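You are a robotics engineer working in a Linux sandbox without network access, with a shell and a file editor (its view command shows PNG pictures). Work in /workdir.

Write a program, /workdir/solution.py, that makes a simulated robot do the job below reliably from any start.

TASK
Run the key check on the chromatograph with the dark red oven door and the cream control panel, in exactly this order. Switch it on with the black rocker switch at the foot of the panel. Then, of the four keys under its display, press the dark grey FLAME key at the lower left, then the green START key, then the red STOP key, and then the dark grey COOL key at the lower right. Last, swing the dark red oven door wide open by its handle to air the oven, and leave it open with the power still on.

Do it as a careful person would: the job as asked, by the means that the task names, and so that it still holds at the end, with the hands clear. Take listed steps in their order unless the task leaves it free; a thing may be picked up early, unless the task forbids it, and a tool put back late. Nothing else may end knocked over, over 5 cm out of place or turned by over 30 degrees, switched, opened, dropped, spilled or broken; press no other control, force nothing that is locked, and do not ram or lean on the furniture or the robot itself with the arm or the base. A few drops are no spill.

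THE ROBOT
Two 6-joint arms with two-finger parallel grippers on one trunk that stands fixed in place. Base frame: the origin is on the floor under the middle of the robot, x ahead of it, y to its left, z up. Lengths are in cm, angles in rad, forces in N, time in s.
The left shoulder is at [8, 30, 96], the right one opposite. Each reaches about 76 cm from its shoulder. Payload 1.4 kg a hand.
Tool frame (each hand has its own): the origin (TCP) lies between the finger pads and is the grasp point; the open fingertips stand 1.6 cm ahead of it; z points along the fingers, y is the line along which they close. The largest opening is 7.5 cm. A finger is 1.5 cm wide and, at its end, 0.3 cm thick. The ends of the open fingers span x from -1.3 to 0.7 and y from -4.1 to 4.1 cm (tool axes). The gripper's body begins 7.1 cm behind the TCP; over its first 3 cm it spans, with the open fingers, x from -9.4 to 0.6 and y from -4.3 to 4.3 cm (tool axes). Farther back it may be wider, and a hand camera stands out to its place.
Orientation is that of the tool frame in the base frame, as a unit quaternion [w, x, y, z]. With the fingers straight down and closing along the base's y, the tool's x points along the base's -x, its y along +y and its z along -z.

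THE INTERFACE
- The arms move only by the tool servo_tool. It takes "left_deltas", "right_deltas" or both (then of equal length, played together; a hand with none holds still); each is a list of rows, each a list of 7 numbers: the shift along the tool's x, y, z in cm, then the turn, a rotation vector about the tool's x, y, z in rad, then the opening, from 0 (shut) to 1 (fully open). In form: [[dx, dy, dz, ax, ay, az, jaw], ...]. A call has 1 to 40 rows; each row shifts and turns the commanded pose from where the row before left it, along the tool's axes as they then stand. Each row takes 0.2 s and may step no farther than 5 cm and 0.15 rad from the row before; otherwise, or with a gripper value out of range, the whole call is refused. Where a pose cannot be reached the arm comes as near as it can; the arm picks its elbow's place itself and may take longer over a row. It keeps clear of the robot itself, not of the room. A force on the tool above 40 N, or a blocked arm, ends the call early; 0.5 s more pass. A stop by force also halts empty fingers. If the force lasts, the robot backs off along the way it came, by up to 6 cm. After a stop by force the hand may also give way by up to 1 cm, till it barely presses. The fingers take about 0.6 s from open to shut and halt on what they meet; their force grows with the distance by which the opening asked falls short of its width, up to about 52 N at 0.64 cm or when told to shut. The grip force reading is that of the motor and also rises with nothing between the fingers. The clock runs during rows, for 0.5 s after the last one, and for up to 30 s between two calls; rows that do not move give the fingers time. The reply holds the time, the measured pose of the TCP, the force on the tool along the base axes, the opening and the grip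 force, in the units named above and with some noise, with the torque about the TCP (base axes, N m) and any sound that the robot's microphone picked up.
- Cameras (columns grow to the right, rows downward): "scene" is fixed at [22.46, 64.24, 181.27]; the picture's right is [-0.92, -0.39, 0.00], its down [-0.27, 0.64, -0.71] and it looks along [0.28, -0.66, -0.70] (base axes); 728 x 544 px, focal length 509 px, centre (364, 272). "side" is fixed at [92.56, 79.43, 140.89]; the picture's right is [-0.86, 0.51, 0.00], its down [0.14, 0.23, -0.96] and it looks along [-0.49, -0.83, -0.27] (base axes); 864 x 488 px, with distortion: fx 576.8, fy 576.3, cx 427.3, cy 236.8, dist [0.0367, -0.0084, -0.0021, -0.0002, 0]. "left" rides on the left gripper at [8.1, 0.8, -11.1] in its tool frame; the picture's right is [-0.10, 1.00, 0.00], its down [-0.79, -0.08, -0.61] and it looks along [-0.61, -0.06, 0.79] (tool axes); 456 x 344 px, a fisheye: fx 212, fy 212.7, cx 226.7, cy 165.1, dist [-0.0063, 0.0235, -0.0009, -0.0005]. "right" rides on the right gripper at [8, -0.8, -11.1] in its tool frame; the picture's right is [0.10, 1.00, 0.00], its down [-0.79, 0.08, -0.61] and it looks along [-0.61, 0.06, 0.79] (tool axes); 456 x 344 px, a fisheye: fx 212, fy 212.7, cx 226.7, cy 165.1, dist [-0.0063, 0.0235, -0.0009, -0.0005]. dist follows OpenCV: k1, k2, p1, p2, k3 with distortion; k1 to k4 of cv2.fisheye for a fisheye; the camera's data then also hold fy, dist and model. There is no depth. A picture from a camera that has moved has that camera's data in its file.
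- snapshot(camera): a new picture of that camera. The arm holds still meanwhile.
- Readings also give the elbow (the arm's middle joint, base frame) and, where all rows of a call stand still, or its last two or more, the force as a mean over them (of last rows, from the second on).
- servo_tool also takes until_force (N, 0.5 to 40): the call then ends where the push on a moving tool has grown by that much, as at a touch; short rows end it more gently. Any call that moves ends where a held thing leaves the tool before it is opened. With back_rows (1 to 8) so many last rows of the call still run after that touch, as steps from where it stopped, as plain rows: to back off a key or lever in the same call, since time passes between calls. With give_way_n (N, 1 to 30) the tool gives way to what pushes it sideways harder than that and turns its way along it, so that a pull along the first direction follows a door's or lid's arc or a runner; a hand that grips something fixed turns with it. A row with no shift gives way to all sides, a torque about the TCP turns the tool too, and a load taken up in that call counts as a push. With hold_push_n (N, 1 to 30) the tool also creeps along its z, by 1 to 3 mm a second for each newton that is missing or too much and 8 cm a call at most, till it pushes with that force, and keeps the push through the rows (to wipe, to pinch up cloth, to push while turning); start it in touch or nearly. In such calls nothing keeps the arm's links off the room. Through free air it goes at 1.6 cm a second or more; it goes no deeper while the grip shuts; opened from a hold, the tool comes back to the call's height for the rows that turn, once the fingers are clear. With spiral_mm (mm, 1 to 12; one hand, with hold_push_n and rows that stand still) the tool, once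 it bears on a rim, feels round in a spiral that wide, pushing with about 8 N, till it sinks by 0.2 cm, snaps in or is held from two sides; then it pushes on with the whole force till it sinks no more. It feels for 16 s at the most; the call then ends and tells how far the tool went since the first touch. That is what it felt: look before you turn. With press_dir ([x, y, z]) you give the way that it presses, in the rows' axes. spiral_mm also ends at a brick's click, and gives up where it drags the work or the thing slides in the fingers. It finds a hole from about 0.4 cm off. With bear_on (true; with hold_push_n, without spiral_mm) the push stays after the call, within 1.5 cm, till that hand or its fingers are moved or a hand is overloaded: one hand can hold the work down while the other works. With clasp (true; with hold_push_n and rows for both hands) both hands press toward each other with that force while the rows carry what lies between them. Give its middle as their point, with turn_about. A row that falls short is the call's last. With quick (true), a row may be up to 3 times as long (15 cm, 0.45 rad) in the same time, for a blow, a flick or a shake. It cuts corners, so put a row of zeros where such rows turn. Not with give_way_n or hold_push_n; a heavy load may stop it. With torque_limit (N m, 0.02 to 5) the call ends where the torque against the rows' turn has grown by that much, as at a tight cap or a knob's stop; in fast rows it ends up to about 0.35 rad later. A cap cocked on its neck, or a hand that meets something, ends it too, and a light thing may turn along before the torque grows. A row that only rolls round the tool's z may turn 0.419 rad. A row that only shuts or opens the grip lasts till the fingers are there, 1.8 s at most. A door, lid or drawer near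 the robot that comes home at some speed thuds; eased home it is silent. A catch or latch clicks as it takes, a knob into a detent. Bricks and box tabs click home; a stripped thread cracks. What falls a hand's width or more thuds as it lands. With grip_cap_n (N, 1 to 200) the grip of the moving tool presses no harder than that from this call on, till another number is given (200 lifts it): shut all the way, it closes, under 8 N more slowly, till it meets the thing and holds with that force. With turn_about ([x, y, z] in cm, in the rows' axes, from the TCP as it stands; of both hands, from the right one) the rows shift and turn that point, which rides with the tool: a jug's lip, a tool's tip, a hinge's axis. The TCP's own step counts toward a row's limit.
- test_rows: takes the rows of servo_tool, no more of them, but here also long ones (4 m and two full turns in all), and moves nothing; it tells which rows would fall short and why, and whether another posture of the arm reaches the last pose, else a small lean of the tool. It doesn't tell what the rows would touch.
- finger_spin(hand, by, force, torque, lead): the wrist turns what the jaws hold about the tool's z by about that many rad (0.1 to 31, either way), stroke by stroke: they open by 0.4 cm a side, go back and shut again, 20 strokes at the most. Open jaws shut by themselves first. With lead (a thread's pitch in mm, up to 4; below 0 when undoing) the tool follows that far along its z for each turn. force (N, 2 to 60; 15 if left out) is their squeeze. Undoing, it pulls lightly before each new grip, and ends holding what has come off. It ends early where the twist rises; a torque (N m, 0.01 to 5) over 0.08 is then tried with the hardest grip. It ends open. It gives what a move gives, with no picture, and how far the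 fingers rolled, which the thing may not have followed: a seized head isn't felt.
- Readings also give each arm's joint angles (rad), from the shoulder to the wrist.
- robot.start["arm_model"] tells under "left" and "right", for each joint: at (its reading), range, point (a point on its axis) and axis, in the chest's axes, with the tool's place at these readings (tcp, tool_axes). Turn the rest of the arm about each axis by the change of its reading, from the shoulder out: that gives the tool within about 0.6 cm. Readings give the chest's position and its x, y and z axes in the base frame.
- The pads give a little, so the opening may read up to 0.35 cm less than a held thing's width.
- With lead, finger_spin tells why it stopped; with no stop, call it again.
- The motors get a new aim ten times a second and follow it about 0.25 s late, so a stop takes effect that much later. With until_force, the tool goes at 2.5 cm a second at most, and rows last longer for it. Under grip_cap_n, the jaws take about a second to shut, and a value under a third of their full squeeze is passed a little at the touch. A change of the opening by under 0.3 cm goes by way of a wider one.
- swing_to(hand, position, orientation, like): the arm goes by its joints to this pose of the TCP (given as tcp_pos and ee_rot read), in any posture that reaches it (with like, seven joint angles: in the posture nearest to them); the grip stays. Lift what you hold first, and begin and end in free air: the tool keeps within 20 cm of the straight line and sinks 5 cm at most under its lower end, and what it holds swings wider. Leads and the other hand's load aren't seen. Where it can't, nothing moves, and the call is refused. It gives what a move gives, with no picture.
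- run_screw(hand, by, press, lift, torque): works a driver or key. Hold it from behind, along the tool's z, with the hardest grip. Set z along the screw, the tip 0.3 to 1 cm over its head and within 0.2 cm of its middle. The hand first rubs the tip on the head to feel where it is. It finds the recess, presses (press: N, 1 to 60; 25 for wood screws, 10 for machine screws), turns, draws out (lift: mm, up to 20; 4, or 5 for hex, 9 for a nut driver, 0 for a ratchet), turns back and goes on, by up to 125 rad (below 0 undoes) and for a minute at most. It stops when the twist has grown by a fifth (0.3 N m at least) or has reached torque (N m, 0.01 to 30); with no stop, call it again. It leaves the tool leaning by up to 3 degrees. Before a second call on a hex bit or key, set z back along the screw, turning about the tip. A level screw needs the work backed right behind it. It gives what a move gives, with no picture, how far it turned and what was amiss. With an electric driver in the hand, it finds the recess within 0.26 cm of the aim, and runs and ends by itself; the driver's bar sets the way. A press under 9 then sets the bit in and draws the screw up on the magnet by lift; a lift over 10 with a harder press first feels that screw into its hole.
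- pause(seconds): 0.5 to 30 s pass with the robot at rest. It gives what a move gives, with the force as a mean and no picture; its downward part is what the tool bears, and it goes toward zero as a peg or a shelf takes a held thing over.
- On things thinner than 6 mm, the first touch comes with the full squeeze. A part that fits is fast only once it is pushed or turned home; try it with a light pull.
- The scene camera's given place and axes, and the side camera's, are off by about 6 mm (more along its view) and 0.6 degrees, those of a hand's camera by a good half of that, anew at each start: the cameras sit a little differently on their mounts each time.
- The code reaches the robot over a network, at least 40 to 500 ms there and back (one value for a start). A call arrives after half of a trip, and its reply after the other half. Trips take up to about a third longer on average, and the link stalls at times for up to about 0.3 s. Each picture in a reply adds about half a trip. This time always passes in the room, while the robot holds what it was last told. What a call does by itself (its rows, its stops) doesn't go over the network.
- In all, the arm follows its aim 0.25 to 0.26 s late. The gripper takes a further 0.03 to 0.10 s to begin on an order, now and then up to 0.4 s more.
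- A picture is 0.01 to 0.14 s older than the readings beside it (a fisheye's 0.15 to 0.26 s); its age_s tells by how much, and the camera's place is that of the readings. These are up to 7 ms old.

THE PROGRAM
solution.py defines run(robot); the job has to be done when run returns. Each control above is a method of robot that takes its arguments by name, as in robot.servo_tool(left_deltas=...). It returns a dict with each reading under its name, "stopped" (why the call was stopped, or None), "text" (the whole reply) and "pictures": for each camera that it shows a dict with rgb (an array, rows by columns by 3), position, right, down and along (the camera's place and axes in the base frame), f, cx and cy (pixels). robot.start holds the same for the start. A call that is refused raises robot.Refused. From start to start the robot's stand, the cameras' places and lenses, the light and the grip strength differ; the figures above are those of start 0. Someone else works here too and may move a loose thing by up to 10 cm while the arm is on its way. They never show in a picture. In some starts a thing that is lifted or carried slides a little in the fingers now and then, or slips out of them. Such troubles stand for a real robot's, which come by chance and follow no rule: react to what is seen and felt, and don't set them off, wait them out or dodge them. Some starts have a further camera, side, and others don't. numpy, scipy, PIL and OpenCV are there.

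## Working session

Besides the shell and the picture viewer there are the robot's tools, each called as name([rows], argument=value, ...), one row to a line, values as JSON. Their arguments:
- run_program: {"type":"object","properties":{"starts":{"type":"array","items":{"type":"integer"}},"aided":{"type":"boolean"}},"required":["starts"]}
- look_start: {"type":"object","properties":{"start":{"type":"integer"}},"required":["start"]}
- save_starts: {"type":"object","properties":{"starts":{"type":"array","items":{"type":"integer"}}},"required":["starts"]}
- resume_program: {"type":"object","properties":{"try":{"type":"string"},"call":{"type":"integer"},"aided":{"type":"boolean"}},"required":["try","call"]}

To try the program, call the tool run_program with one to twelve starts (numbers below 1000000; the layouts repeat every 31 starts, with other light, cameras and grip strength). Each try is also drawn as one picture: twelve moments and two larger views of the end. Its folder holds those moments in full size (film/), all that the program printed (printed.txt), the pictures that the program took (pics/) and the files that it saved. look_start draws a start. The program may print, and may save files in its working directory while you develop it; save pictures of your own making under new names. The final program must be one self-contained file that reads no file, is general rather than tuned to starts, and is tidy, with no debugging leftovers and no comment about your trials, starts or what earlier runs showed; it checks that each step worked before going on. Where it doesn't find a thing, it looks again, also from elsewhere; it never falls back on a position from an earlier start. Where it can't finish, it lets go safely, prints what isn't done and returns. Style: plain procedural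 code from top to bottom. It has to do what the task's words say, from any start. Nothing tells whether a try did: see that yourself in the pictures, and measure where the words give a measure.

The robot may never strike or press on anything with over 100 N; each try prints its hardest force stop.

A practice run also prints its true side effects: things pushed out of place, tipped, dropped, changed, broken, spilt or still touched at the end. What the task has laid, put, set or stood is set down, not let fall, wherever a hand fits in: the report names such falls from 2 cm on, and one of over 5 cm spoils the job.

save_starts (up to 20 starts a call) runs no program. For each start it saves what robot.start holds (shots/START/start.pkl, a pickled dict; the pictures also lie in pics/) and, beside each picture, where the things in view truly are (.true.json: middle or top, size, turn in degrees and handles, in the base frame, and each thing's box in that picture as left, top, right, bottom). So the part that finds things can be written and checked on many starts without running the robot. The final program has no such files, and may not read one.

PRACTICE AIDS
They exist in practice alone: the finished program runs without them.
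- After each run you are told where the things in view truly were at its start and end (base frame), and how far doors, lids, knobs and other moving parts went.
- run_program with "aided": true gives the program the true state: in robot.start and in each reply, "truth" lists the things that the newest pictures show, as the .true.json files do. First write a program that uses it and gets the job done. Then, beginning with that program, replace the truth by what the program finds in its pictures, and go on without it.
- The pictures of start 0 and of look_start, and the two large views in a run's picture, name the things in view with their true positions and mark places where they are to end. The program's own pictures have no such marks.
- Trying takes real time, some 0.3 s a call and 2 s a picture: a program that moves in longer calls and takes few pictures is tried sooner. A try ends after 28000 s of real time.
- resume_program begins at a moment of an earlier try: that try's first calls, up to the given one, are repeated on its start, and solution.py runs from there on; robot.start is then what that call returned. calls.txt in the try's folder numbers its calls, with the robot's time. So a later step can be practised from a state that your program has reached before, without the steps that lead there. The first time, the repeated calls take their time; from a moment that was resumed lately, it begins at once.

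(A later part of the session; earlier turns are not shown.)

```bash
cd /workdir; ls; ls runs dev; wc -l dev/final.py dev/dbg.py solution.py; cat dev/final.py
```

```text
dev
pics
runs
shots
solution.py
start0
t1.py
dev:
avg.npy
ba.pkl
cam.py
dbg.py
disp.py
e1.py
e2.py
e3.py
e4.py
e5.py
e6.py
e7.py
final.py
fit.py
kin.py
mot.py
p1_model.py
p1_old.py
p2_arm.py
p2_old.py
p3_job.py
t10.py
t11.py
t12.py
t13.py
t14.py
t15.py
t16.py
t2.py
t3.py
t4.py
t5.py
t6.py
t7.py
t8.py
t9.py
views.pkl

runs:
003_start0
004_start0
005_start4
005_start8
006_start0
007_start8
008_start8
009_start8
010_start8
011_start8
012_start8
013_start0
013_start1
013_start2
013_start8
014_start0
014_start2
014_start8
  758 dev/final.py
   55 dev/dbg.py
  813 solution.py
 1626 total
"""Key check on the chromatograph: power on, FLAME, START, STOP, COOL, oven door wide open.

A fixed camera gives the instrument's place. Every touch is then aimed with the hand's own camera,
by fitting a drawing of the instrument's front to the picture. The right hand works the controls
and pulls the door ajar; the left hand, which reaches the rest of the arc, swings it wide.
Lengths are in cm. A pose is a pair (rotation matrix, position).
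"""
import cv2
import numpy as np
from scipy.optimize import minimize
from scipy.spatial.transform import Rotation, Slerp

# ---------------------------------------------------------------- the instrument's front
# Front frame: origin on the panel amid the four keys, x to the right, y up, z out of it.

CREAM, RED, GREY, BLACK = (176, 173, 143), (76, 41, 39), (70, 72, 74), (14, 10, 8)
KEYS = {"FLAME": (-2.2, -1.5, 0.5), "START": (-2.2, 1.5, 0.5),
        "STOP": (2.2, 1.5, 0.5), "COOL": (2.2, -1.5, 0.5)}
ROCKER_ON = (0.0, -25.1, 0.95)
HANDLE = np.array([-9.55, -18.4, 2.55])
HINGE = np.array([-47.8, -18.4, -0.2])
DOOR_CORNERS = [(x, y, z) for x in (-47.65, -6.8) for y in (-29.6, 9.8) for z in (0, -3.2)]

# A patch is (left, right, bottom, top, height, colour, its sides that show as sharp edges).
DOOR = [(-47.65, -6.8, -29.6, 9.8, 0, RED, "t"),
        (-47.65, -6.95, -2.0, 3.53, 0, CREAM, "rbt")]
DOOR += [(-43.7, -15.8, y - 0.33, y + 0.33, 0.4, CREAM, sides)
         for y, sides in zip(-21.86 - 1.15 * np.arange(5), ("lrt", "lr", "lr", "lr", "lrb"))]
PANEL = [(-6.5, 6.3, -29.6, 13.95, -0.4, CREAM, "lbt"),
         (-5.78, 5.78, 3.56, 10.43, -0.15, BLACK, "lrbt"),
         (-4.23, 4.23, -22.8, -20.0, 0, (215, 216, 200), "lrbt"),
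         (-1.06, 1.06, -27.46, -24.33, 0.25, (32, 31, 28), "lrbt")]
PANEL += [(x - 1.67, x + 1.67, y - 0.78, y + 0.78, 0.41, colour, "lrbt")
          for (x, y, _), colour in zip(KEYS.values(), (GREY, (60, 120, 80), (135, 60, 58), GREY))]
PANEL += [(x - 1.01, x + 1.01, y - 0.8, y + 0.8, -0.1, (135, 140, 150), "lrbt")
          for x in (-2.4, 0, 2.4) for y in (-6, -8, -10, -12)]
FRONT = [(-48.2, 6.4, -31.2, 15.5, 0, (58, 68, 62), "")] + DOOR + PANEL

# Door angles in degrees: where the left hand takes over, and the least that counts as wide open.
AJAR, WIDE = 21, 82

# ---------------------------------------------------------------- the gripper (tool frame)

TIP = np.array([0.05, 0, 1.6])
GRIP = np.array([0, 0, 0.6])
# Outline of a finger's end as the hand's camera sees it, with y counted from the pad.
FINGER = np.array([(-3.2, 0.08, -1.5), (-1.5, -0.03, 0.3), (-0.5, 0, 1.56), (0.5, 0.02, 1.56),
                   (0.6, 0.27, 1.46), (0.6, 0.51, 0), (0.6, 0.85, -1.5), (0.6, 1.52, -3)])
# How far from square to the door (degrees) the fingers can hold its handle and still clear its edge.
EDGEWISE = 103

UP = np.array([0.0, 0.0, 1.0])


class GiveUp(Exception):
    """A step cannot be finished."""


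# ---------------------------------------------------------------- geometry

def turn(vector):
    return Rotation.from_rotvec(vector).as_matrix()


def turn_vector(matrix):
    return Rotation.from_matrix(matrix).as_rotvec()


def place(pose, points):
    return np.asarray(points, float) @ pose[0].T + pose[1]


def chain(a, b):
    return a[0] @ b[0], a[0] @ b[1] + a[1]


def inverse(pose):
    return pose[0].T, -pose[0].T @ pose[1]


def heading_of(direction):
    return np.arctan2(direction[1], direction[0])


def upright(heading, position):
    """Pose of a front that one faces when looking along this heading."""
    c, s = np.cos(heading), np.sin(heading)
    return np.array([[s, 0, -c], [-c, 0, -s], [0, 1, 0]]), np.asarray(position, float)


def swung(angle):
    """Pose of the door in the front frame when it is open by this many degrees."""
    rotation = turn([0, -np.radians(angle), 0])
    return rotation, HINGE - rotation @ HINGE


def facing(front, slant, dip=0):
    """Tool axes that point at the front, slant degrees left of square and dip degrees down."""
    return turn(UP * (heading_of(-front[0][:, 2]) + np.radians(slant))) @ turn([0, np.radians(90 + dip), 0])


def posed(axes, nose, point):
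    """The pose with these axes that puts the nose, a point of the tool, at a point."""
    return axes, point - axes @ nose


# ---------------------------------------------------------------- pictures

def camera_pose(pic):
    axes = np.array([pic["right"], pic["down"], pic["along"]], float).T
    return Rotation.from_matrix(axes).as_matrix(), np.array(pic["position"], float)


def pixels(pic, points):
    """Where points, given in the camera's frame, lie in its picture."""
    x, y, z = np.moveaxis(points, -1, 0)
    k = pic.get("dist")
    if pic.get("model") == "fisheye":
        r = np.hypot(x, y) + 1e-9
        t = np.arctan2(r, z)
        scale = t * np.polyval([k[3], k[2], k[1], k[0], 1], np.minimum(t * t, 3)) / r
        a, b = x * scale, y * scale
    else:
        a, b = x / np.maximum(z, 0.1), y / np.maximum(z, 0.1)
        if k is not None:
            r2 = np.minimum(a * a + b * b, 2)
            scale = np.polyval([k[4], k[1], k[0], 1], r2)
            a, b = (a * scale + 2 * k[2] * a * b + k[3] * (r2 + 2 * a * a),
                    b * scale + 2 * k[3] * a * b + k[2] * (r2 + 2 * b * b))
    return np.stack([pic["f"] * a + pic["cx"], pic.get("fy", pic["f"]) * b + pic["cy"]], -1) - 0.5


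def sample(image, at):
    flat = np.clip(at, -1e4, 1e4).astype(np.float32).reshape(at.shape[0], -1, 2)
    return cv2.remap(image, flat, None, cv2.INTER_LINEAR).reshape(at.shape[:-1] + image.shape[2:])


def prepared(pic):
    """The picture with a smoothed copy and a mask of the pixels that can be used."""
    height, width = pic["rgb"].shape[:2]
    usable = np.zeros((height, width), np.float32)
    usable[2:-2, 2:-2] = 1
    if pic.get("model") == "fisheye":
        rows, columns = np.mgrid[:height, :width]
        usable[np.hypot(columns - pic["cx"], rows - pic["cy"]) > 1.05 * pic["f"]] = 0
    smooth = cv2.GaussianBlur(pic["rgb"].astype(np.float32), (0, 0), 0.7)
    return dict(pic, smooth=smooth, usable=usable)


def snapshot(robot, camera):
    return prepared(robot.snapshot(camera=camera)["pictures"][camera])


def silhouette(pic, points):
    """Mask of the convex body with these corners, given in the camera's frame."""
    hull = cv2.convexHull(np.clip(pixels(pic, points), -1e4, 1e4).round().astype(np.int32))
    return cv2.fillConvexPoly(np.zeros(pic["usable"].shape, np.uint8), hull, 1)


def mesh(left, right, bottom, top, step):
    x, y = np.meshgrid(np.arange(left + step / 2, right, step), np.arange(bottom + step / 2, top, step))
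    return np.dstack([x, y, np.zeros(x.shape)])


def flattened(pic, pose, points):
    """Colours at points of a thing that has this pose in the camera's frame, and which are seen."""
    at = pixels(pic, place(pose, points))
    return sample(pic["smooth"], at), sample(pic["usable"], at) > 0.99


# ---------------------------------------------------------------- fitting the drawing

def paint(patches, points):
    colours = np.full(points.shape[:-1] + (3,), 25, np.float32)
    x, y = points[..., 0], points[..., 1]
    for left, right, bottom, top, _, colour, _ in patches:
        colours[(x >= left) & (x < right) & (y >= bottom) & (y < top)] = colour
    return colours


def outline(patches):
    """Points on the patches' edges, their outward directions, spacing and the colour step across them."""
    points, outward, spacing = [], [], []
    for left, right, bottom, top, height, _, sides in patches:
        for side in sides:
            a, b, direction = {"l": ((left, bottom), (left, top), (-1, 0, 0)),
                               "r": ((right, bottom), (right, top), (1, 0, 0)),
                               "b": ((left, bottom), (right, bottom), (0, -1, 0)),
                               "t": ((left, top), (right, top), (0, 1, 0))}[side]
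            length = np.linalg.norm(np.subtract(a, b))
            count = max(1, round(length / (0.6 if length < 12 else 1.3)))
            points += [(*p, height) for p in np.linspace(a, b, count + 2)[1:-1]]
            outward += [direction] * count
            spacing += [length / count] * count
    points, outward = np.array(points), np.array(outward, float)
    step = paint(patches, points + 0.1 * outward) - paint(patches, points - 0.1 * outward)
    return points, outward, np.array(spacing), step


PANEL_EDGES, DOOR_EDGES = outline(PANEL), outline(DOOR)


def find_edges(pic, edges, pose, reach):
    """Seek each edge point within reach pixels.

    Gives the points found, their pixels, the edges' normals there, the pixels of edge that each
    stands for, and the pixels of edge that ought to be in view.
    """
    points, outward, spacing, step = edges
    points = points.copy()
    points[((inverse(pose)[1] - points) * outward).sum(1) > 0, 2] = 0  # a raised part shows its foot
    at = pixels(pic, place(pose, points))
    along = pixels(pic, place(pose, points + 0.1 * np.cross(outward, UP))) - at
    length = 10 * np.linalg.norm(along, axis=1) * spacing
    along /= np.linalg.norm(along, axis=1, keepdims=True) + 1e-9
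    across = along[:, ::-1] * [1, -1]
    spread = ((pixels(pic, place(pose, points + 0.1 * outward)) - at) * across).sum(1)
    across *= np.sign(spread)[:, None]
    offsets = np.arange(-reach - 1, reach + 1.1, 0.5)
    lines = at[:, None] + offsets[:, None] * across[:, None]
    strips = lines[:, :, None] + np.array([-1, 0, 1])[:, None] * along[:, None, None]
    seen = (sample(pic["usable"], strips).min((1, 2)) > 0.99) & (abs(spread) > 0.1)
    profile = sample(pic["smooth"], strips).mean(2)
    size = np.linalg.norm(step, axis=1, keepdims=True) + 1e-6
    slope = ((profile[:, 2:] - profile[:, :-2]) * (step / size)[:, None]).sum(2)
    before, mid, after, offsets = slope[:, :-2], slope[:, 1:-1], slope[:, 2:], offsets[2:-2]
    peak = (mid >= before) & (mid > after) & (mid > 2 + 0.03 * size)
    merit = peak * np.minimum(mid, 0.4 * size + 0.05 * mid) * np.exp(-0.5 * (offsets / reach) ** 2)
    best = np.arange(len(at)), merit.argmax(1)
    shift = offsets[best[1]] + (0.25 * (before - after) / np.minimum(before - 2 * mid + after, -1e-6))[best]
    found = seen & peak[best]
    return points[found], (at + shift[:, None] * across)[found], across[found], length[found], length[seen].sum()


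def fit_edges(pic, pose, angle, reaches):
    """Refine the front's pose in the camera's frame and the door's angle, unless that is 0 (shut).

    Gives both, with the share and the pixels of edge that fit.
    """
    ajar = angle > 0
    stiffness = np.array([2, 2, 2, 2, 2, 2, 1])
    for reach in reaches:
        panel = find_edges(pic, PANEL_EDGES, pose, reach)
        door = find_edges(pic, DOOR_EDGES, chain(pose, swung(angle)), reach)
        at, across, length = (np.concatenate([panel[k], door[k]]) for k in (1, 2, 3))
        if len(at) < 30:
            return dict(pose=pose, angle=angle, share=0.0, length=0.0)
        middle = np.average(np.vstack([panel[0], door[0]]), axis=0, weights=length)

        def moved(x):
            rotation = turn(x[:3] / 20) @ pose[0]
            return rotation, place(pose, middle) + x[3:6] - rotation @ middle

        def misses(x):
            points = np.vstack([panel[0], place(swung(angle + ajar * x[6]), door[0])])
            return ((pixels(pic, place(moved(x), points)) - at) * across).sum(1)

        x = np.zeros(7)
        jacobian = np.array([misses(1e-3 * unit) - misses(x) for unit in np.eye(7)]).T / 1e-3
        for _ in range(6):
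            miss = misses(x)
            weighted = jacobian.T * length / (1 + (3 * miss / reach) ** 2)
            x -= np.linalg.solve(weighted @ jacobian + np.diag(stiffness), weighted @ miss + stiffness * x)
        fitting = length[abs(misses(x)) < 1.2].sum()
        pose, angle = moved(x), max(angle + ajar * x[6], 0)
    return dict(pose=pose, angle=angle, share=fitting / (panel[4] + door[4]), length=fitting)


def best_of(fits):
    return max(fits, key=lambda fit: fit["share"] * fit["length"])


def slopes(colours):
    """Colour slopes, levelled so that light and glare matter little."""
    image = cv2.GaussianBlur(np.log(colours + 25), (0, 0), 1.2)
    slope = np.dstack([cv2.Sobel(image, -1, 1, 0), cv2.Sobel(image, -1, 0, 1)])
    return slope / np.sqrt((slope ** 2).sum(2, keepdims=True) + 0.5)


def slide_over(pic, patches, pose, reach):
    """Guesses at a pose, best first: the drawing is slid in its plane, at a few turns and distances."""
    step, box = 0.25, np.array([-32, 8, -32, 15])
    drawing = slopes(paint(patches, mesh(*(box + reach * np.array([-1, 1, -1, 1])), step)))
    drawing = cv2.GaussianBlur(drawing, (0, 0), 1.0)
    foot = inverse(pose)[1] * [1, 1, 0]
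    guesses = []
    for roll in np.radians([-5, 0, 5]):
        for depth in (-3, -1.5, 0, 1.5, 3):
            trial = chain(pose, (turn(UP * roll), foot - turn(UP * roll) @ foot + UP * depth))
            colours, seen = flattened(pic, trial, mesh(*box, step))
            seen = cv2.erode(seen.astype(np.float32), np.ones((7, 7)))
            image = slopes(colours) * seen[..., None]
            score = sum(cv2.matchTemplate(drawing[..., k], image[..., k], cv2.TM_CCORR) for k in range(6))
            energy = cv2.matchTemplate((drawing ** 2).sum(2), seen, cv2.TM_CCORR)
            score /= np.sqrt((abs(energy) + 1) * ((image ** 2).sum() + 1))
            _, best, _, at = cv2.minMaxLoc(score)
            guesses.append((best, (trial[0], place(trial, [*(reach - step * np.array(at)), 0]))))
    return [guess for _, guess in sorted(guesses, key=lambda g: -g[0])]


def fit_near(pic, guess, angle, search):
    """The best fit near a guess at the front's pose and the door's angle; None if it is poor."""
    best = fit_edges(pic, guess, angle, (6, 4, 3, 2, 2))
    if search or best["share"] < 0.75:
        starts = slide_over(pic, PANEL if angle else FRONT, guess, 8)[:5]
        best = best_of([best] + [fit_edges(pic, start, angle, (8, 6, 4, 3, 2, 2)) for start in starts])
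        if angle:
            best = best_of([best] + [fit_edges(pic, best["pose"], max(angle + change, 0.1), (4, 3, 2, 2))
                                     for change in range(-9, 10, 3)])
    off = np.linalg.norm(turn_vector(best["pose"][0] @ guess[0].T))
    return best if best["share"] > 0.6 and best["length"] > 250 and off < 0.25 else None
< truncated lines 382-481 >
...amera"] = camera_seat(hand, prepared(start["pictures"][name]))
    return hand


def forward(hand, angles):
    """The tool's pose at these joint angles, with each joint's place and axis."""
    pose, points, axes = hand["correction"], [], []
    for point, axis, rotation in zip(hand["points"], hand["axes"],
                                     turn(hand["axes"] * (angles - hand["at"])[:, None])):
        points.append(place(pose, point))
        axes.append(pose[0] @ axis)
        pose = chain(pose, (rotation, point - rotation @ point))
    return chain(pose, hand["tool"]), np.array(points), np.array(axes)


def solve(hand, pose):
    """Joint angles for a pose, clear of their ends and with the elbow bent; None if there are none."""
    low, high = (hand["limits"] + [0.08, -0.08]).T
    low[2] = 0.5
    angles = hand["at"] * [0, 1, 1, 0, 1, 0]
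    for _ in range(80):
        (rotation, position), points, axes = forward(hand, angles)
        miss = np.r_[pose[1] - position, 20 * turn_vector(pose[0] @ rotation.T)]
        if np.linalg.norm(miss) < 0.05:
            return angles
        jacobian = np.vstack([np.cross(axes, position - points).T, 20 * axes.T])
        change = np.linalg.solve(jacobian.T @ jacobian + np.eye(6), jacobian.T @ miss)
        angles = np.clip(angles + change * min(1, 0.4 / abs(change).max()), low, high)
    return None


def rows_through(poses, step):
    """Rows along straight lines through poses, starting and ending gently, at most step cm each."""
    places = np.array([position for _, position in poses])
    turns = Rotation.from_matrix([rotation for rotation, _ in poses])
    lengths = np.maximum(np.linalg.norm(np.diff(places, axis=0), axis=1) / step,
                         (turns[:-1].inv() * turns[1:]).magnitude() / 0.13)
    way = np.r_[0, np.cumsum(lengths + 1e-6)]
    speeds = np.ones(int(way[-1]) + 4)
    speeds[[0, -1]], speeds[[1, -2]] = 0.25, 0.7
    stops = np.minimum(np.r_[0, np.cumsum(speeds)] / speeds.sum(), 1) * way[-1]
    places = np.array([np.interp(stops, way, axis) for axis in places.T]).T
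    turns = Slerp(way, turns)(stops)
    return np.c_[turns[:-1].inv().apply(np.diff(places, axis=0)), (turns[:-1].inv() * turns[1:]).as_rotvec()]


def play(hand, rows, **options):
    """Run rows of (shift, turn). Tells whether all of them ran."""
    rows = [[*map(float, row), hand["opening"] / 7.5] for row in rows]
    for first in range(0, len(rows), 40):
        hand["reply"] = hand["robot"].servo_tool(**{hand["name"] + "_deltas": rows[first:first + 40]}, **options)
        if hand["reply"]["stopped"] or "out of reach" in hand["reply"]["text"]:
            return False
    return True


def travel(hand, rows):
    """Run rows through free air."""
    if not play(hand, rows):
        raise GiveUp(f"the {hand['name']} arm was stopped on its way")


def move(hand, pose):
    travel(hand, rows_through([tool_pose(hand), pose], 2.5))


def move_by_joints(hand, postures):
    """Go along straight lines in joint angles through these postures."""
    poses, last = [], joints(hand)
    for posture in postures:
        count = int(abs(posture - last).max() / 0.08) + 2
        poses += [forward(hand, angles)[0] for angles in np.linspace(last, posture, count)[1:]]
        last = posture
    travel(hand, rows_through([tool_pose(hand), *poses], 4.0))


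def shift(hand, way, step, **options):
    """Shift the tool in a straight line at a steady pace."""
    count = int(np.linalg.norm(way) / step) + 1
    return play(hand, [np.r_[way @ tool_pose(hand)[0] / count, 0, 0, 0]] * count, **options)


def set_opening(hand, opening):
    hand["opening"] = opening
    play(hand, np.zeros((5, 6)))


def settle(hand):
    """Wait till the arm has stopped swaying."""
    for _ in range(5):
        before = reading(hand, "tcp_pos")
        hand["reply"] = hand["robot"].pause(seconds=0.5)
        if np.linalg.norm(reading(hand, "tcp_pos") - before) < 0.08:
            return


# ---------------------------------------------------------------- looking and aiming with a hand

def hand_picture(hand):
    """A picture from the hand's camera, taken at rest, with the gripper masked out."""
    settle(hand)
    pic = snapshot(hand["robot"], hand["name"])
    gap = reading(hand, "gripper_width") / 2
    finger = [(0.8, -0.15, 1.8), (0.8, 0.5, 1.8), (-0.7, -0.15, 1.8), (0.8, -0.15, -6.5), (0.8, 3.1, -6.5),
              (-9, -0.15, -6), (-5, 3.1, -6)]
    solids = [[(x, side * (gap + y), z) for x, y, z in finger] for side in (-1, 1)]
    solids.append([(x, y, z) for x in (1, -10) for y in (-6, 6) for z in (-6.5, -14)])
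    for solid in solids:
        pic["usable"][silhouette(pic, place(inverse(hand["camera"]), solid)) > 0] = 0
    return pic


def look(hand, front, angle, search=False):
    """Correct the hand's readings by a look at the front. Gives the picture together with its fit.

    Where the drawing does not fit, it looks again from farther back, with the hand turned a little.
    """
    for twist in (0, 0.1, -0.2, 0.1):
        if twist:
            rotation, position = tool_pose(hand)
            move(hand, (turn(UP * twist) @ rotation, position - 2 * rotation[:, 2]))
        pic = hand_picture(hand)
        camera = chain(read_pose(hand), hand["camera"])
        fit = fit_near(pic, chain(inverse(chain(hand["correction"], camera)), front), angle, search)
        if fit is not None:
            hand["correction"] = chain(front, inverse(chain(camera, fit["pose"])))
            return dict(pic, **fit)
    raise GiveUp(f"the {hand['name']} hand's camera does not make out the instrument")


def raise_hand(hand, pose):
    """Go from the rest posture to a pose before the instrument, drawing the arm in to clear the bench."""
    posture = solve(hand, pose)
    if posture is None:
        raise GiveUp(f"the instrument is out of the {hand['name']} arm's reach")
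    move_by_joints(hand, [np.r_[0.3, -0.1, 1.8, joints(hand)[3:]], posture])
    hand["at_work"] = True


def line_up(hand, front, angle, point, nose, axes, way):
    """Bring the nose to rest with way left to go to a point of the panel or of the door.

    Each attempt ends in the same run-up. So the joints' friction is the same each time, and the
    miss that the camera finds can be taken off. Gives the way that is truly left.
    """
    direction = way / np.linalg.norm(way)
    for attempt in range(8):
        mark = place(chain(front, swung(angle)), point) - way
        start = posed(axes, nose, mark - 3 * direction)
        rows = rows_through([tool_pose(hand), start], 2.0)
        if attempt:
            rows = np.vstack([rows, rows_through([start, posed(axes, nose, mark)], 0.8)])
        travel(hand, rows)
        angle = look(hand, front, angle)["angle"]
        left = place(chain(front, swung(angle)), point) - place(tool_pose(hand), nose)
        if attempt and np.linalg.norm(np.cross(left, direction)) < 0.2 + 0.04 * attempt:
            return direction * (left @ direction)
    raise GiveUp(f"the {hand['name']} hand does not come to rest on its mark")


def locate(robot, hand):
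    """The front's pose and a fixed camera that shows it. If none does, the hand looks round for it."""
    fixed = [name for name in ("scene", "side") if name in robot.start["pictures"]]
    for yaw in (None, 0.5, 0.0, -0.5):
        if yaw is not None:
            move_by_joints(hand, [np.array([yaw, -0.3, 2.1, -0.55, 1.57, 0])])
        for name in fixed + ([] if yaw is None else [hand["name"]]):
            front = find_front(snapshot(robot, name) if name in fixed else hand_picture(hand))
            if front is not None:
                return front, name if name in fixed else fixed[0]
    raise GiveUp("the chromatograph is not in view")


# ---------------------------------------------------------------- the switch and the keys

def press(hand, front, point, dip, depth):
    """Push a control once with the shut fingertips and come off it. Tells whether it clicked.

    The push runs across the arm, where it is soft, so that the fingertips do not skid and chatter.
    """
    direction = facing(front, -25)[:, 2]
    way = line_up(hand, front, 0, point, TIP, facing(front, 20, dip), 2 * direction)
    shift(hand, way + depth * direction, 0.2, until_force=25)
    heard = hand["reply"]["text"]
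    shift(hand, (5 + depth) * front[0][:, 2], 2.4)
    return "click" in heard + hand["reply"]["text"]


def read_display(hand, front, angle=0):
    """The display's amber strokes, seen square on."""
    move(hand, posed(facing(front, 25, -10), TIP, place(front, (0, 6, 7.5))))
    pic = look(hand, front, angle)
    colours, _ = flattened(pic, pic["pose"], mesh(-5.2, 5.2, 5, 9, 0.1))
    return np.maximum(colours[..., 0] - 1.6 * colours[..., 2] - 20, 0)


def is_lit(display):
    return (display > 10).mean() > 0.04


def differs(before, after):
    return cv2.matchTemplate(before, after[3:-3, 3:-3], cv2.TM_CCOEFF_NORMED).max() < 0.6


def switch_on(hand, front):
    """Press the rocker's upper half till the display lights up. Gives the display."""
    hand["opening"] = 0
    raise_hand(hand, posed(facing(front, 22, 10), TIP, place(front, (0, -14, 12))))
    look(hand, front, 0, search=True)
    for depth in (1.4, 1.7, 2.0):
        press(hand, front, ROCKER_ON, 15, depth)
        display = read_display(hand, front)
        if is_lit(display):
            return display
    raise GiveUp("the display stays dark")


def press_key(hand, front, name, before):
    """Press a key; again and deeper only if it neither clicked nor changed the display. Gives the display."""
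    for depth in (1.4, 1.7, 2.0):
        clicked = press(hand, front, KEYS[name], -10, depth)
        display = read_display(hand, front)
        if not is_lit(display):
            raise GiveUp("the display has gone dark")
        if clicked or differs(before, display):
            return display
    raise GiveUp(f"the {name} key does not respond")


# ---------------------------------------------------------------- the door

def at_handle(front, angle, slant, dip, back=0):
    """The tool's pose on the handle's bar, or so far back from it."""
    return posed(facing(front, slant, dip), GRIP + back * UP, place(chain(front, swung(angle)), HANDLE))


def holds_bar(hand):
    return hand["opening"] == 0 and 0.45 < reading(hand, "gripper_width") < 1.5


def held_angle(hand, front):
    """The door's angle, going by where the hand holds its handle."""
    arm, shut = place(inverse(front), place(tool_pose(hand), GRIP)) - HINGE, HANDLE - HINGE
    return np.degrees(np.arctan2(arm[2], arm[0]) - np.arctan2(shut[2], shut[0]))


def grip_slant(hand, front, angle, dip):
    """A slant, not far from square to the door, at which the arm can come up to the handle."""
    for slant in np.arange(min(22, 42 - angle), 90 - angle, 4):
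        if all(solve(hand, at_handle(front, angle, slant, dip, back)) is not None for back in (0, 11)):
            return slant
    raise GiveUp(f"the handle is out of the {hand['name']} arm's reach")


def widest_angle(hand, front, dip):
    """The widest angle, short of the door's stop, up to which the arm can hold the handle."""
    for angle in np.arange(100, AJAR, -0.5):
        if solve(hand, at_handle(front, angle, EDGEWISE - angle, dip)) is not None:
            return angle
    raise GiveUp(f"the handle's arc is out of the {hand['name']} arm's reach")


def take_handle(hand, front, angle, slant, dip):
    """Shut the fingers on the handle's bar."""
    hand["opening"] = 2.8
    (move if hand["at_work"] else raise_hand)(hand, at_handle(front, angle, slant, dip, 11))
    angle = look(hand, front, angle, search=True)["angle"]
    axes = facing(front, slant, dip)
    shift(hand, line_up(hand, front, angle, HANDLE, GRIP, axes, 3 * axes[:, 2]), 0.4, until_force=20)
    set_opening(hand, 0)


def pull(hand, front, goal, slants, dip):
    """Draw the held handle along its arc, bit by bit, while the hand pivots on the bar between two slants."""
    first = angle = held_angle(hand, front)
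    while angle < goal - 0.7 and holds_bar(hand):
        angles = np.linspace(angle, min(angle + 12, goal), 7)
        poses = [at_handle(front, a, np.interp(a, (first, goal), slants), dip) for a in angles]
        play(hand, rows_through(poses, 0.45), until_force=25)
        angle = held_angle(hand, front)
        if angle < angles[0] + 0.5:
            break


def let_go(hand):
    """Free the handle, if it is held, and draw the hand back."""
    if holds_bar(hand):
        set_opening(hand, 1.8)
    rotation, position = tool_pose(hand)
    play(hand, rows_through([(rotation, position), (rotation, position - 10 * rotation[:, 2])], 1.2))


def swing_door(hand, front, camera, angle, wide):
    """Open the door by its handle, ajar or wide, gripping anew if it falls short. Gives its angle."""
    dip = -10 if wide else 0
    for _ in range(4):
        slant = grip_slant(hand, front, angle, dip)
        take_handle(hand, front, angle, slant, dip)
        goal = widest_angle(hand, front, dip) if wide else AJAR
        pull(hand, front, goal, (slant, EDGEWISE - goal if wide else slant), dip)
        felt = held_angle(hand, front) if holds_bar(hand) else angle
        let_go(hand)
        seen = find_door(snapshot(hand["robot"], camera), front)
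        angle = max(felt if seen is None else seen, 0.1)
        if angle >= (WIDE if wide else AJAR - 6):
            return angle
    raise GiveUp(f"the door stands at only {angle:.0f} degrees")


def stand_aside(hand, front):
    move(hand, posed(facing(front, 35), TIP, place(front, (9, -12, 14))))


# ---------------------------------------------------------------- the job

def run(robot):
    to_do = ["switch on", *(f"press {name}" for name in KEYS), "swing the oven door wide open",
             "check that the power is still on"]
    left, right = new_hand(robot, "left"), new_hand(robot, "right")
    try:
        front, camera = locate(robot, left)

        display = switch_on(right, front)
        to_do.pop(0)

        for name in KEYS:
            display = press_key(right, front, name, display)
            to_do.pop(0)

        angle = swing_door(right, front, camera, 0, wide=False)
        right["opening"] = 0
        stand_aside(right, front)
        angle = swing_door(left, front, camera, angle, wide=True)
        to_do.pop(0)

        if not is_lit(read_display(right, front, angle)):
            raise GiveUp("the display has gone dark")
        to_do.pop(0)
        stand_aside(right, front)
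        print(f"Key check done: the power is on and the oven door stands open at about {angle:.0f} degrees.")
    except (GiveUp, robot.Refused) as trouble:
        for hand in (left, right):
            if hand["at_work"]:
                try:
                    let_go(hand)
                except robot.Refused:
                    print(f"The {hand['name']} hand could not draw back.")
        print(f"Stopped: {trouble}. Not done: {', '.join(to_do) or 'drawing the hand aside'}.")
```

```bash
cd /workdir; cat dev/dbg.py; cat dev/t9.py; cat dev/disp.py
```

```text
# ======== dev logging wrapper
import pickle
np.set_printoptions(precision=2,suppress=True,linewidth=200)
N=[0];G={};LOG=open('log.txt','w')
def log(*a): print(*a,file=LOG,flush=True)
def tr(r): return ' '.join('%s=%.3g'%(t['name'].split()[2][:4],t['now']) for t in r.get('truth',[]) if 'flame chrom' in t['name'] and abs(t['now'])>0.005)
def extra(r): return [l[:90] for l in r['text'].split('\n') if not l.startswith(('left_','right_','chest','time','right joints','left joints','stopped'))]
def dump(pic,tag,H=None,**k):
    d=dict({k:v for k,v in pic.items() if k not in('smooth','usable')},usable=pic['usable']>0,tag=tag,front=G.get('front'),**k)
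    if H: d.update(reply={k:v for k,v in H['reply'].items() if k!='pictures'},hand=H['name'],on_tool=H['camera'],correction=H['correction'])
    pickle.dump(d,open('v%03d.pkl'%N[0],'wb'));N[0]+=1
def note(tag,H,q=''):
    r=H['reply'];F=G['front']
    log('%.0f'%r['time_s'],H['name'][0],tag,place(inverse(F),place(tool_pose(H),TIP)),q,'F',(reading(H,'contact_force')@F[0]).round(0),'w %.2f el %.2f'%(reading(H,'gripper_width'),joints(H)[2]),(r['stopped'] or '')[:60],tr(r),*extra(r))
def wrap(name):
    def deco(f):
        g=globals()[name];globals()[name]=lambda *a,**k:f(g,*a,**k)
    return deco
S=dict(looks=0,fail=0,share=1,clicks=[],ups=[],doors=[],stops=0,disp=[])
@wrap('locate')
def _(g,*a):
    r=g(*a);G['front']=r[0];log('front',r[0][1],r[1]);return r
@wrap('fit_near')
def _(g,pic,guess,angle,search):
    r=g(pic,guess,angle,search)
    if r is None: S['fail']+=1;log('FIT FAILED');dump(pic,'failed',guess=guess,pose=guess,angle=angle)
    G['guess']=guess;return r
@wrap('look')
def _(g,H,*a,**k):
    c=tool_pose(H);p=g(H,*a,**k);S['looks']+=1;S['share']=min(S['share'],p['share'])
    tag='display' if G.get('disp') else 'look';dump(p,tag,H,guess=G['guess']);note(tag,H,'v%d fit %.2f %d a=%.1f'%(N[0]-1,p['share'],p['length'],p['angle']));return p
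@wrap('read_display')
def _(g,*a):
    G['disp']=1;r=g(*a);G['disp']=0
    c=cv2.matchTemplate(G['last'],r[3:-3,3:-3],cv2.TM_CCOEFF_NORMED).max() if 'last' in G else 0
    G['last']=r;log('lit %.2f like %.2f'%((r>10).mean(),c));S['disp'].append('%.2f'%c);return r
@wrap('line_up')
def _(g,H,*a):
    n=S['looks'];r=g(H,*a);S['ups'].append(S['looks']-n);return r
@wrap('play')
def _(g,H,rows,**k):
    r=g(H,rows,**k);c=H['reply']['text'].count('click');S['stops']+=not r
    if c: S['clicks'].append(c)
    if k or not r or c or not np.any(rows): note('play%s'%('' if r else ' STOP'),H,'ang %.1f'%held_angle(H,G['front']) if holds_bar(H) else '')
    return r
@wrap('find_door')
def _(g,pic,front):
    r=g(pic,front);dump(pic,'door',angle=r);log('door seen',r);S['doors'].append(r);return r
@wrap('widest_angle')
def _(g,*a):
    r=g(*a);log('widest',r);S['doors'].append('w%.1f'%r);return r
@wrap('run')
def _(g,robot):
    g(robot);S['share']=round(float(S['share']),2);print(S)
import pickle,glob,sys
exec(open('/workdir/dev/p1_model.py').read());exec(open('/workdir/dev/p2_arm.py').read())
np.set_printoptions(precision=2,suppress=True,linewidth=170)
def load(d):
    P={}
    for f in sorted(glob.glob(f'/workdir/runs/{d}/v*.pkl')):
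        p=pickle.load(open(f,'rb'));t=p['tag']
        while t in P: t+='+'
        P[t]=dict(prepared(p),usable=p['usable'].astype(np.float32))
    return P
def drawfit(p,pose=None,angle=None,k=2):
    pose=pose or p['pose'];angle=p.get('angle',0) if angle is None else angle
    im=cv2.resize(p['rgb'][...,::-1],None,fx=k,fy=k,interpolation=cv2.INTER_CUBIC)
    for patches,F in((PANEL,pose),(DOOR,chain(pose,swung(angle)))):
        e=outline(patches);pts,at,ac,ln,seen=find_edges(p,e,F,3)
        pr=pixels(p,place(F,pts));r=((pr-at)*ac).sum(1)
        for q in (pixels(p,place(F,e[0]))+.5)*k:
            if abs(q).max()<4000: cv2.circle(im,(int(q[0]),int(q[1])),1,(255,0,0),-1)
        for q,d in zip((pr+.5)*k,r): cv2.circle(im,(int(q[0]),int(q[1])),2,(0,255,0) if abs(d)<1 else (0,0,255),-1)
    for q in (pixels(p,place(F,HANDLE+np.outer(np.arange(-4,5),[0,1,0])))+.5)*k: cv2.circle(im,(int(q[0]),int(q[1])),1,(0,255,255),-1)
    return im[::-1,::-1] if p.get('model')=='fisheye' else im
def sheet(ims,n=2):
    while len(ims)%n: ims.append(ims[0]*0)
    cv2.imwrite('/tmp/a.png',np.vstack([np.hstack(ims[k:k+n]) for k in range(0,len(ims),n)]))
from t9 import *
ims=[]
for d in sys.argv[1:]:
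  row=[]
  for t,p in load(d).items():
    if t.startswith('display'):
        c,_=flattened(dict(p,smooth=p['rgb']),p['pose'],mesh(-6,6,4.5,9.5,0.04))
        row.append(cv2.putText(c[::-1,:,::-1].copy(),d[:14]+' %d'%p['reply']['time_s'],(5,12),0,0.4,(255,255,255),1))
  ims+=(row+[row[0]*0]*6)[:6]
sheet(ims,6)
```

```bash
cd /workdir; sed -n 278,400p dev/final.py
```

```text
def slide_over(pic, patches, pose, reach):
    """Guesses at a pose, best first: the drawing is slid in its plane, at a few turns and distances."""
    step, box = 0.25, np.array([-32, 8, -32, 15])
    drawing = slopes(paint(patches, mesh(*(box + reach * np.array([-1, 1, -1, 1])), step)))
    drawing = cv2.GaussianBlur(drawing, (0, 0), 1.0)
    foot = inverse(pose)[1] * [1, 1, 0]
    guesses = []
    for roll in np.radians([-5, 0, 5]):
        for depth in (-3, -1.5, 0, 1.5, 3):
            trial = chain(pose, (turn(UP * roll), foot - turn(UP * roll) @ foot + UP * depth))
            colours, seen = flattened(pic, trial, mesh(*box, step))
            seen = cv2.erode(seen.astype(np.float32), np.ones((7, 7)))
            image = slopes(colours) * seen[..., None]
            score = sum(cv2.matchTemplate(drawing[..., k], image[..., k], cv2.TM_CCORR) for k in range(6))
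            energy = cv2.matchTemplate((drawing ** 2).sum(2), seen, cv2.TM_CCORR)
            score /= np.sqrt((abs(energy) + 1) * ((image ** 2).sum() + 1))
            _, best, _, at = cv2.minMaxLoc(score)
            guesses.append((best, (trial[0], place(trial, [*(reach - step * np.array(at)), 0]))))
    return [guess for _, guess in sorted(guesses, key=lambda g: -g[0])]


def fit_near(pic, guess, angle, search):
    """The best fit near a guess at the front's pose and the door's angle; None if it is poor."""
    best = fit_edges(pic, guess, angle, (6, 4, 3, 2, 2))
    if search or best["share"] < 0.75:
        starts = slide_over(pic, PANEL if angle else FRONT, guess, 8)[:5]
        best = best_of([best] + [fit_edges(pic, start, angle, (8, 6, 4, 3, 2, 2)) for start in starts])
        if angle:
            best = best_of([best] + [fit_edges(pic, best["pose"], max(angle + change, 0.1), (4, 3, 2, 2))
                                     for change in range(-9, 10, 3)])
    off = np.linalg.norm(turn_vector(best["pose"][0] @ guess[0].T))
    return best if best["share"] > 0.6 and best["length"] > 250 and off < 0.25 else None


def find_front(pic):
    """The front's pose in the base frame from one picture, with no prior guess; None if not seen."""
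    camera = camera_pose(pic)
    to_camera = inverse(camera)
    step, box = 1.5, (-51, 9, -33, 15)
    drawing = cv2.resize(paint(FRONT, mesh(*box, step / 3)), None, fx=1 / 3, fy=1 / 3, interpolation=cv2.INTER_AREA)
    soft = dict(pic, smooth=cv2.GaussianBlur(pic["smooth"], (0, 0), pic["f"] / 260))
    guesses = []
    for heading in heading_of(camera[0][:, 2]) + np.radians(np.arange(-80, 81, 10)):
        for distance in 45 * 1.08 ** np.arange(21):
            plane = upright(heading, place(camera, [0, 0, distance]))
            colours, _ = flattened(soft, chain(to_camera, plane), mesh(-105, 105, -75, 75, step))
            _, best, _, at = cv2.minMaxLoc(cv2.matchTemplate(colours + 1, drawing, cv2.TM_CCOEFF_NORMED))
            origin = place(plane, [at[0] * step - 105 - box[0], at[1] * step - 75 - box[2], 0])
            guesses.append((best, np.r_[30 * heading, origin]))
    wanted = drawing - drawing.mean((0, 1))

    def unlikeness(x):
        colours, _ = flattened(soft, chain(to_camera, upright(x[0] / 30, x[1:])), mesh(*box, step))
        colours -= colours.mean((0, 1))
        return -(colours * wanted).sum() / (np.linalg.norm(colours) * np.linalg.norm(wanted) + 1)

    fits = []
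    for _, x in sorted(guesses, key=lambda g: -g[0])[:4]:
        simplex = x + np.vstack([np.zeros(4), 2 * np.eye(4)])
        x = minimize(unlikeness, x, method="Nelder-Mead", options=dict(initial_simplex=simplex, xatol=0.05)).x
        fits.append(fit_edges(pic, chain(to_camera, upright(x[0] / 30, x[1:])), 0, (6, 4, 3, 2, 2)))
    best = best_of(fits)
    rotation, origin = chain(camera, best["pose"])
    if best["share"] < 0.7 or best["length"] < 600 or rotation[2, 1] < 0.98:
        return None
    return upright(heading_of(-rotation[:, 2]), origin)


def find_door(pic, front):
    """The angle at which the door's outline best parts dark red from the rest; None if there is none."""
    colours = pic["smooth"]
    redness = (colours[..., 0] - colours[..., 1:].max(2)) / (colours.sum(2) + 40)
    red = np.clip(redness / 0.1, 0, 1)
    pose = chain(inverse(camera_pose(pic)), front)
    scores, brush = [], np.ones((9, 9), np.uint8)
    for angle in range(111):
        door = silhouette(pic, place(chain(pose, swung(angle)), DOOR_CORNERS))
        inside, outside = door - cv2.erode(door, brush), cv2.dilate(door, brush) - door
        scores.append(cv2.mean(red, inside)[0] - cv2.mean(red, outside)[0])
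    return int(np.argmax(scores)) if max(scores) > 0.15 else None


# ---------------------------------------------------------------- the arms

def reading(hand, what):
    return np.array(hand["reply"][hand["name"] + "_" + what], float)


def joints(hand):
    return reading(hand, "joint angles")[hand["used"]]


def read_pose(hand):
    return Rotation.from_quat(np.roll(reading(hand, "ee_rot"), -1)).as_matrix(), reading(hand, "tcp_pos")


def tool_pose(hand):
    """Where the tool is, going by the motors and the last look with its camera."""
    return chain(hand["correction"], read_pose(hand))


def camera_seat(hand, pic):
    """The camera's pose on the tool, corrected by where it sees the open fingers."""
    seat = chain(inverse(read_pose(hand)), camera_pose(pic))
    rim = np.vstack([np.linspace(a, b, count, endpoint=False)
                     for a, b, count in zip(FINGER, FINGER[1:], (14, 8, 6, 2, 10, 10, 10))])
    rim[:, 1] += reading(hand, "gripper_width") / 2
    rims = np.array([rim, rim * [1, -1, 1]])
    along = np.gradient(pixels(pic, place(inverse(seat), rims)), axis=1).reshape(-1, 2)
    across = 0.8 * along[:, ::-1] * [1, -1] / np.linalg.norm(along, axis=1, keepdims=True)
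    for step in (0.11, 0.025):
        shifts = step * np.mgrid[-9:10, -9:10, -9:10].reshape(3, -1).T
        at = pixels(pic, place(inverse(seat), rims.reshape(-1, 3) - shifts[:, None]))
        contrast = np.linalg.norm(sample(pic["smooth"], at + across) - sample(pic["smooth"], at - across), axis=2)
        seat = seat[0], seat[1] + shifts[np.sqrt(contrast).mean(1).argmax()]
    return seat


def new_hand(robot, name):
    """All that is known of one arm: its joints, its camera, its last readings and how far off these are."""
    start = robot.start
```

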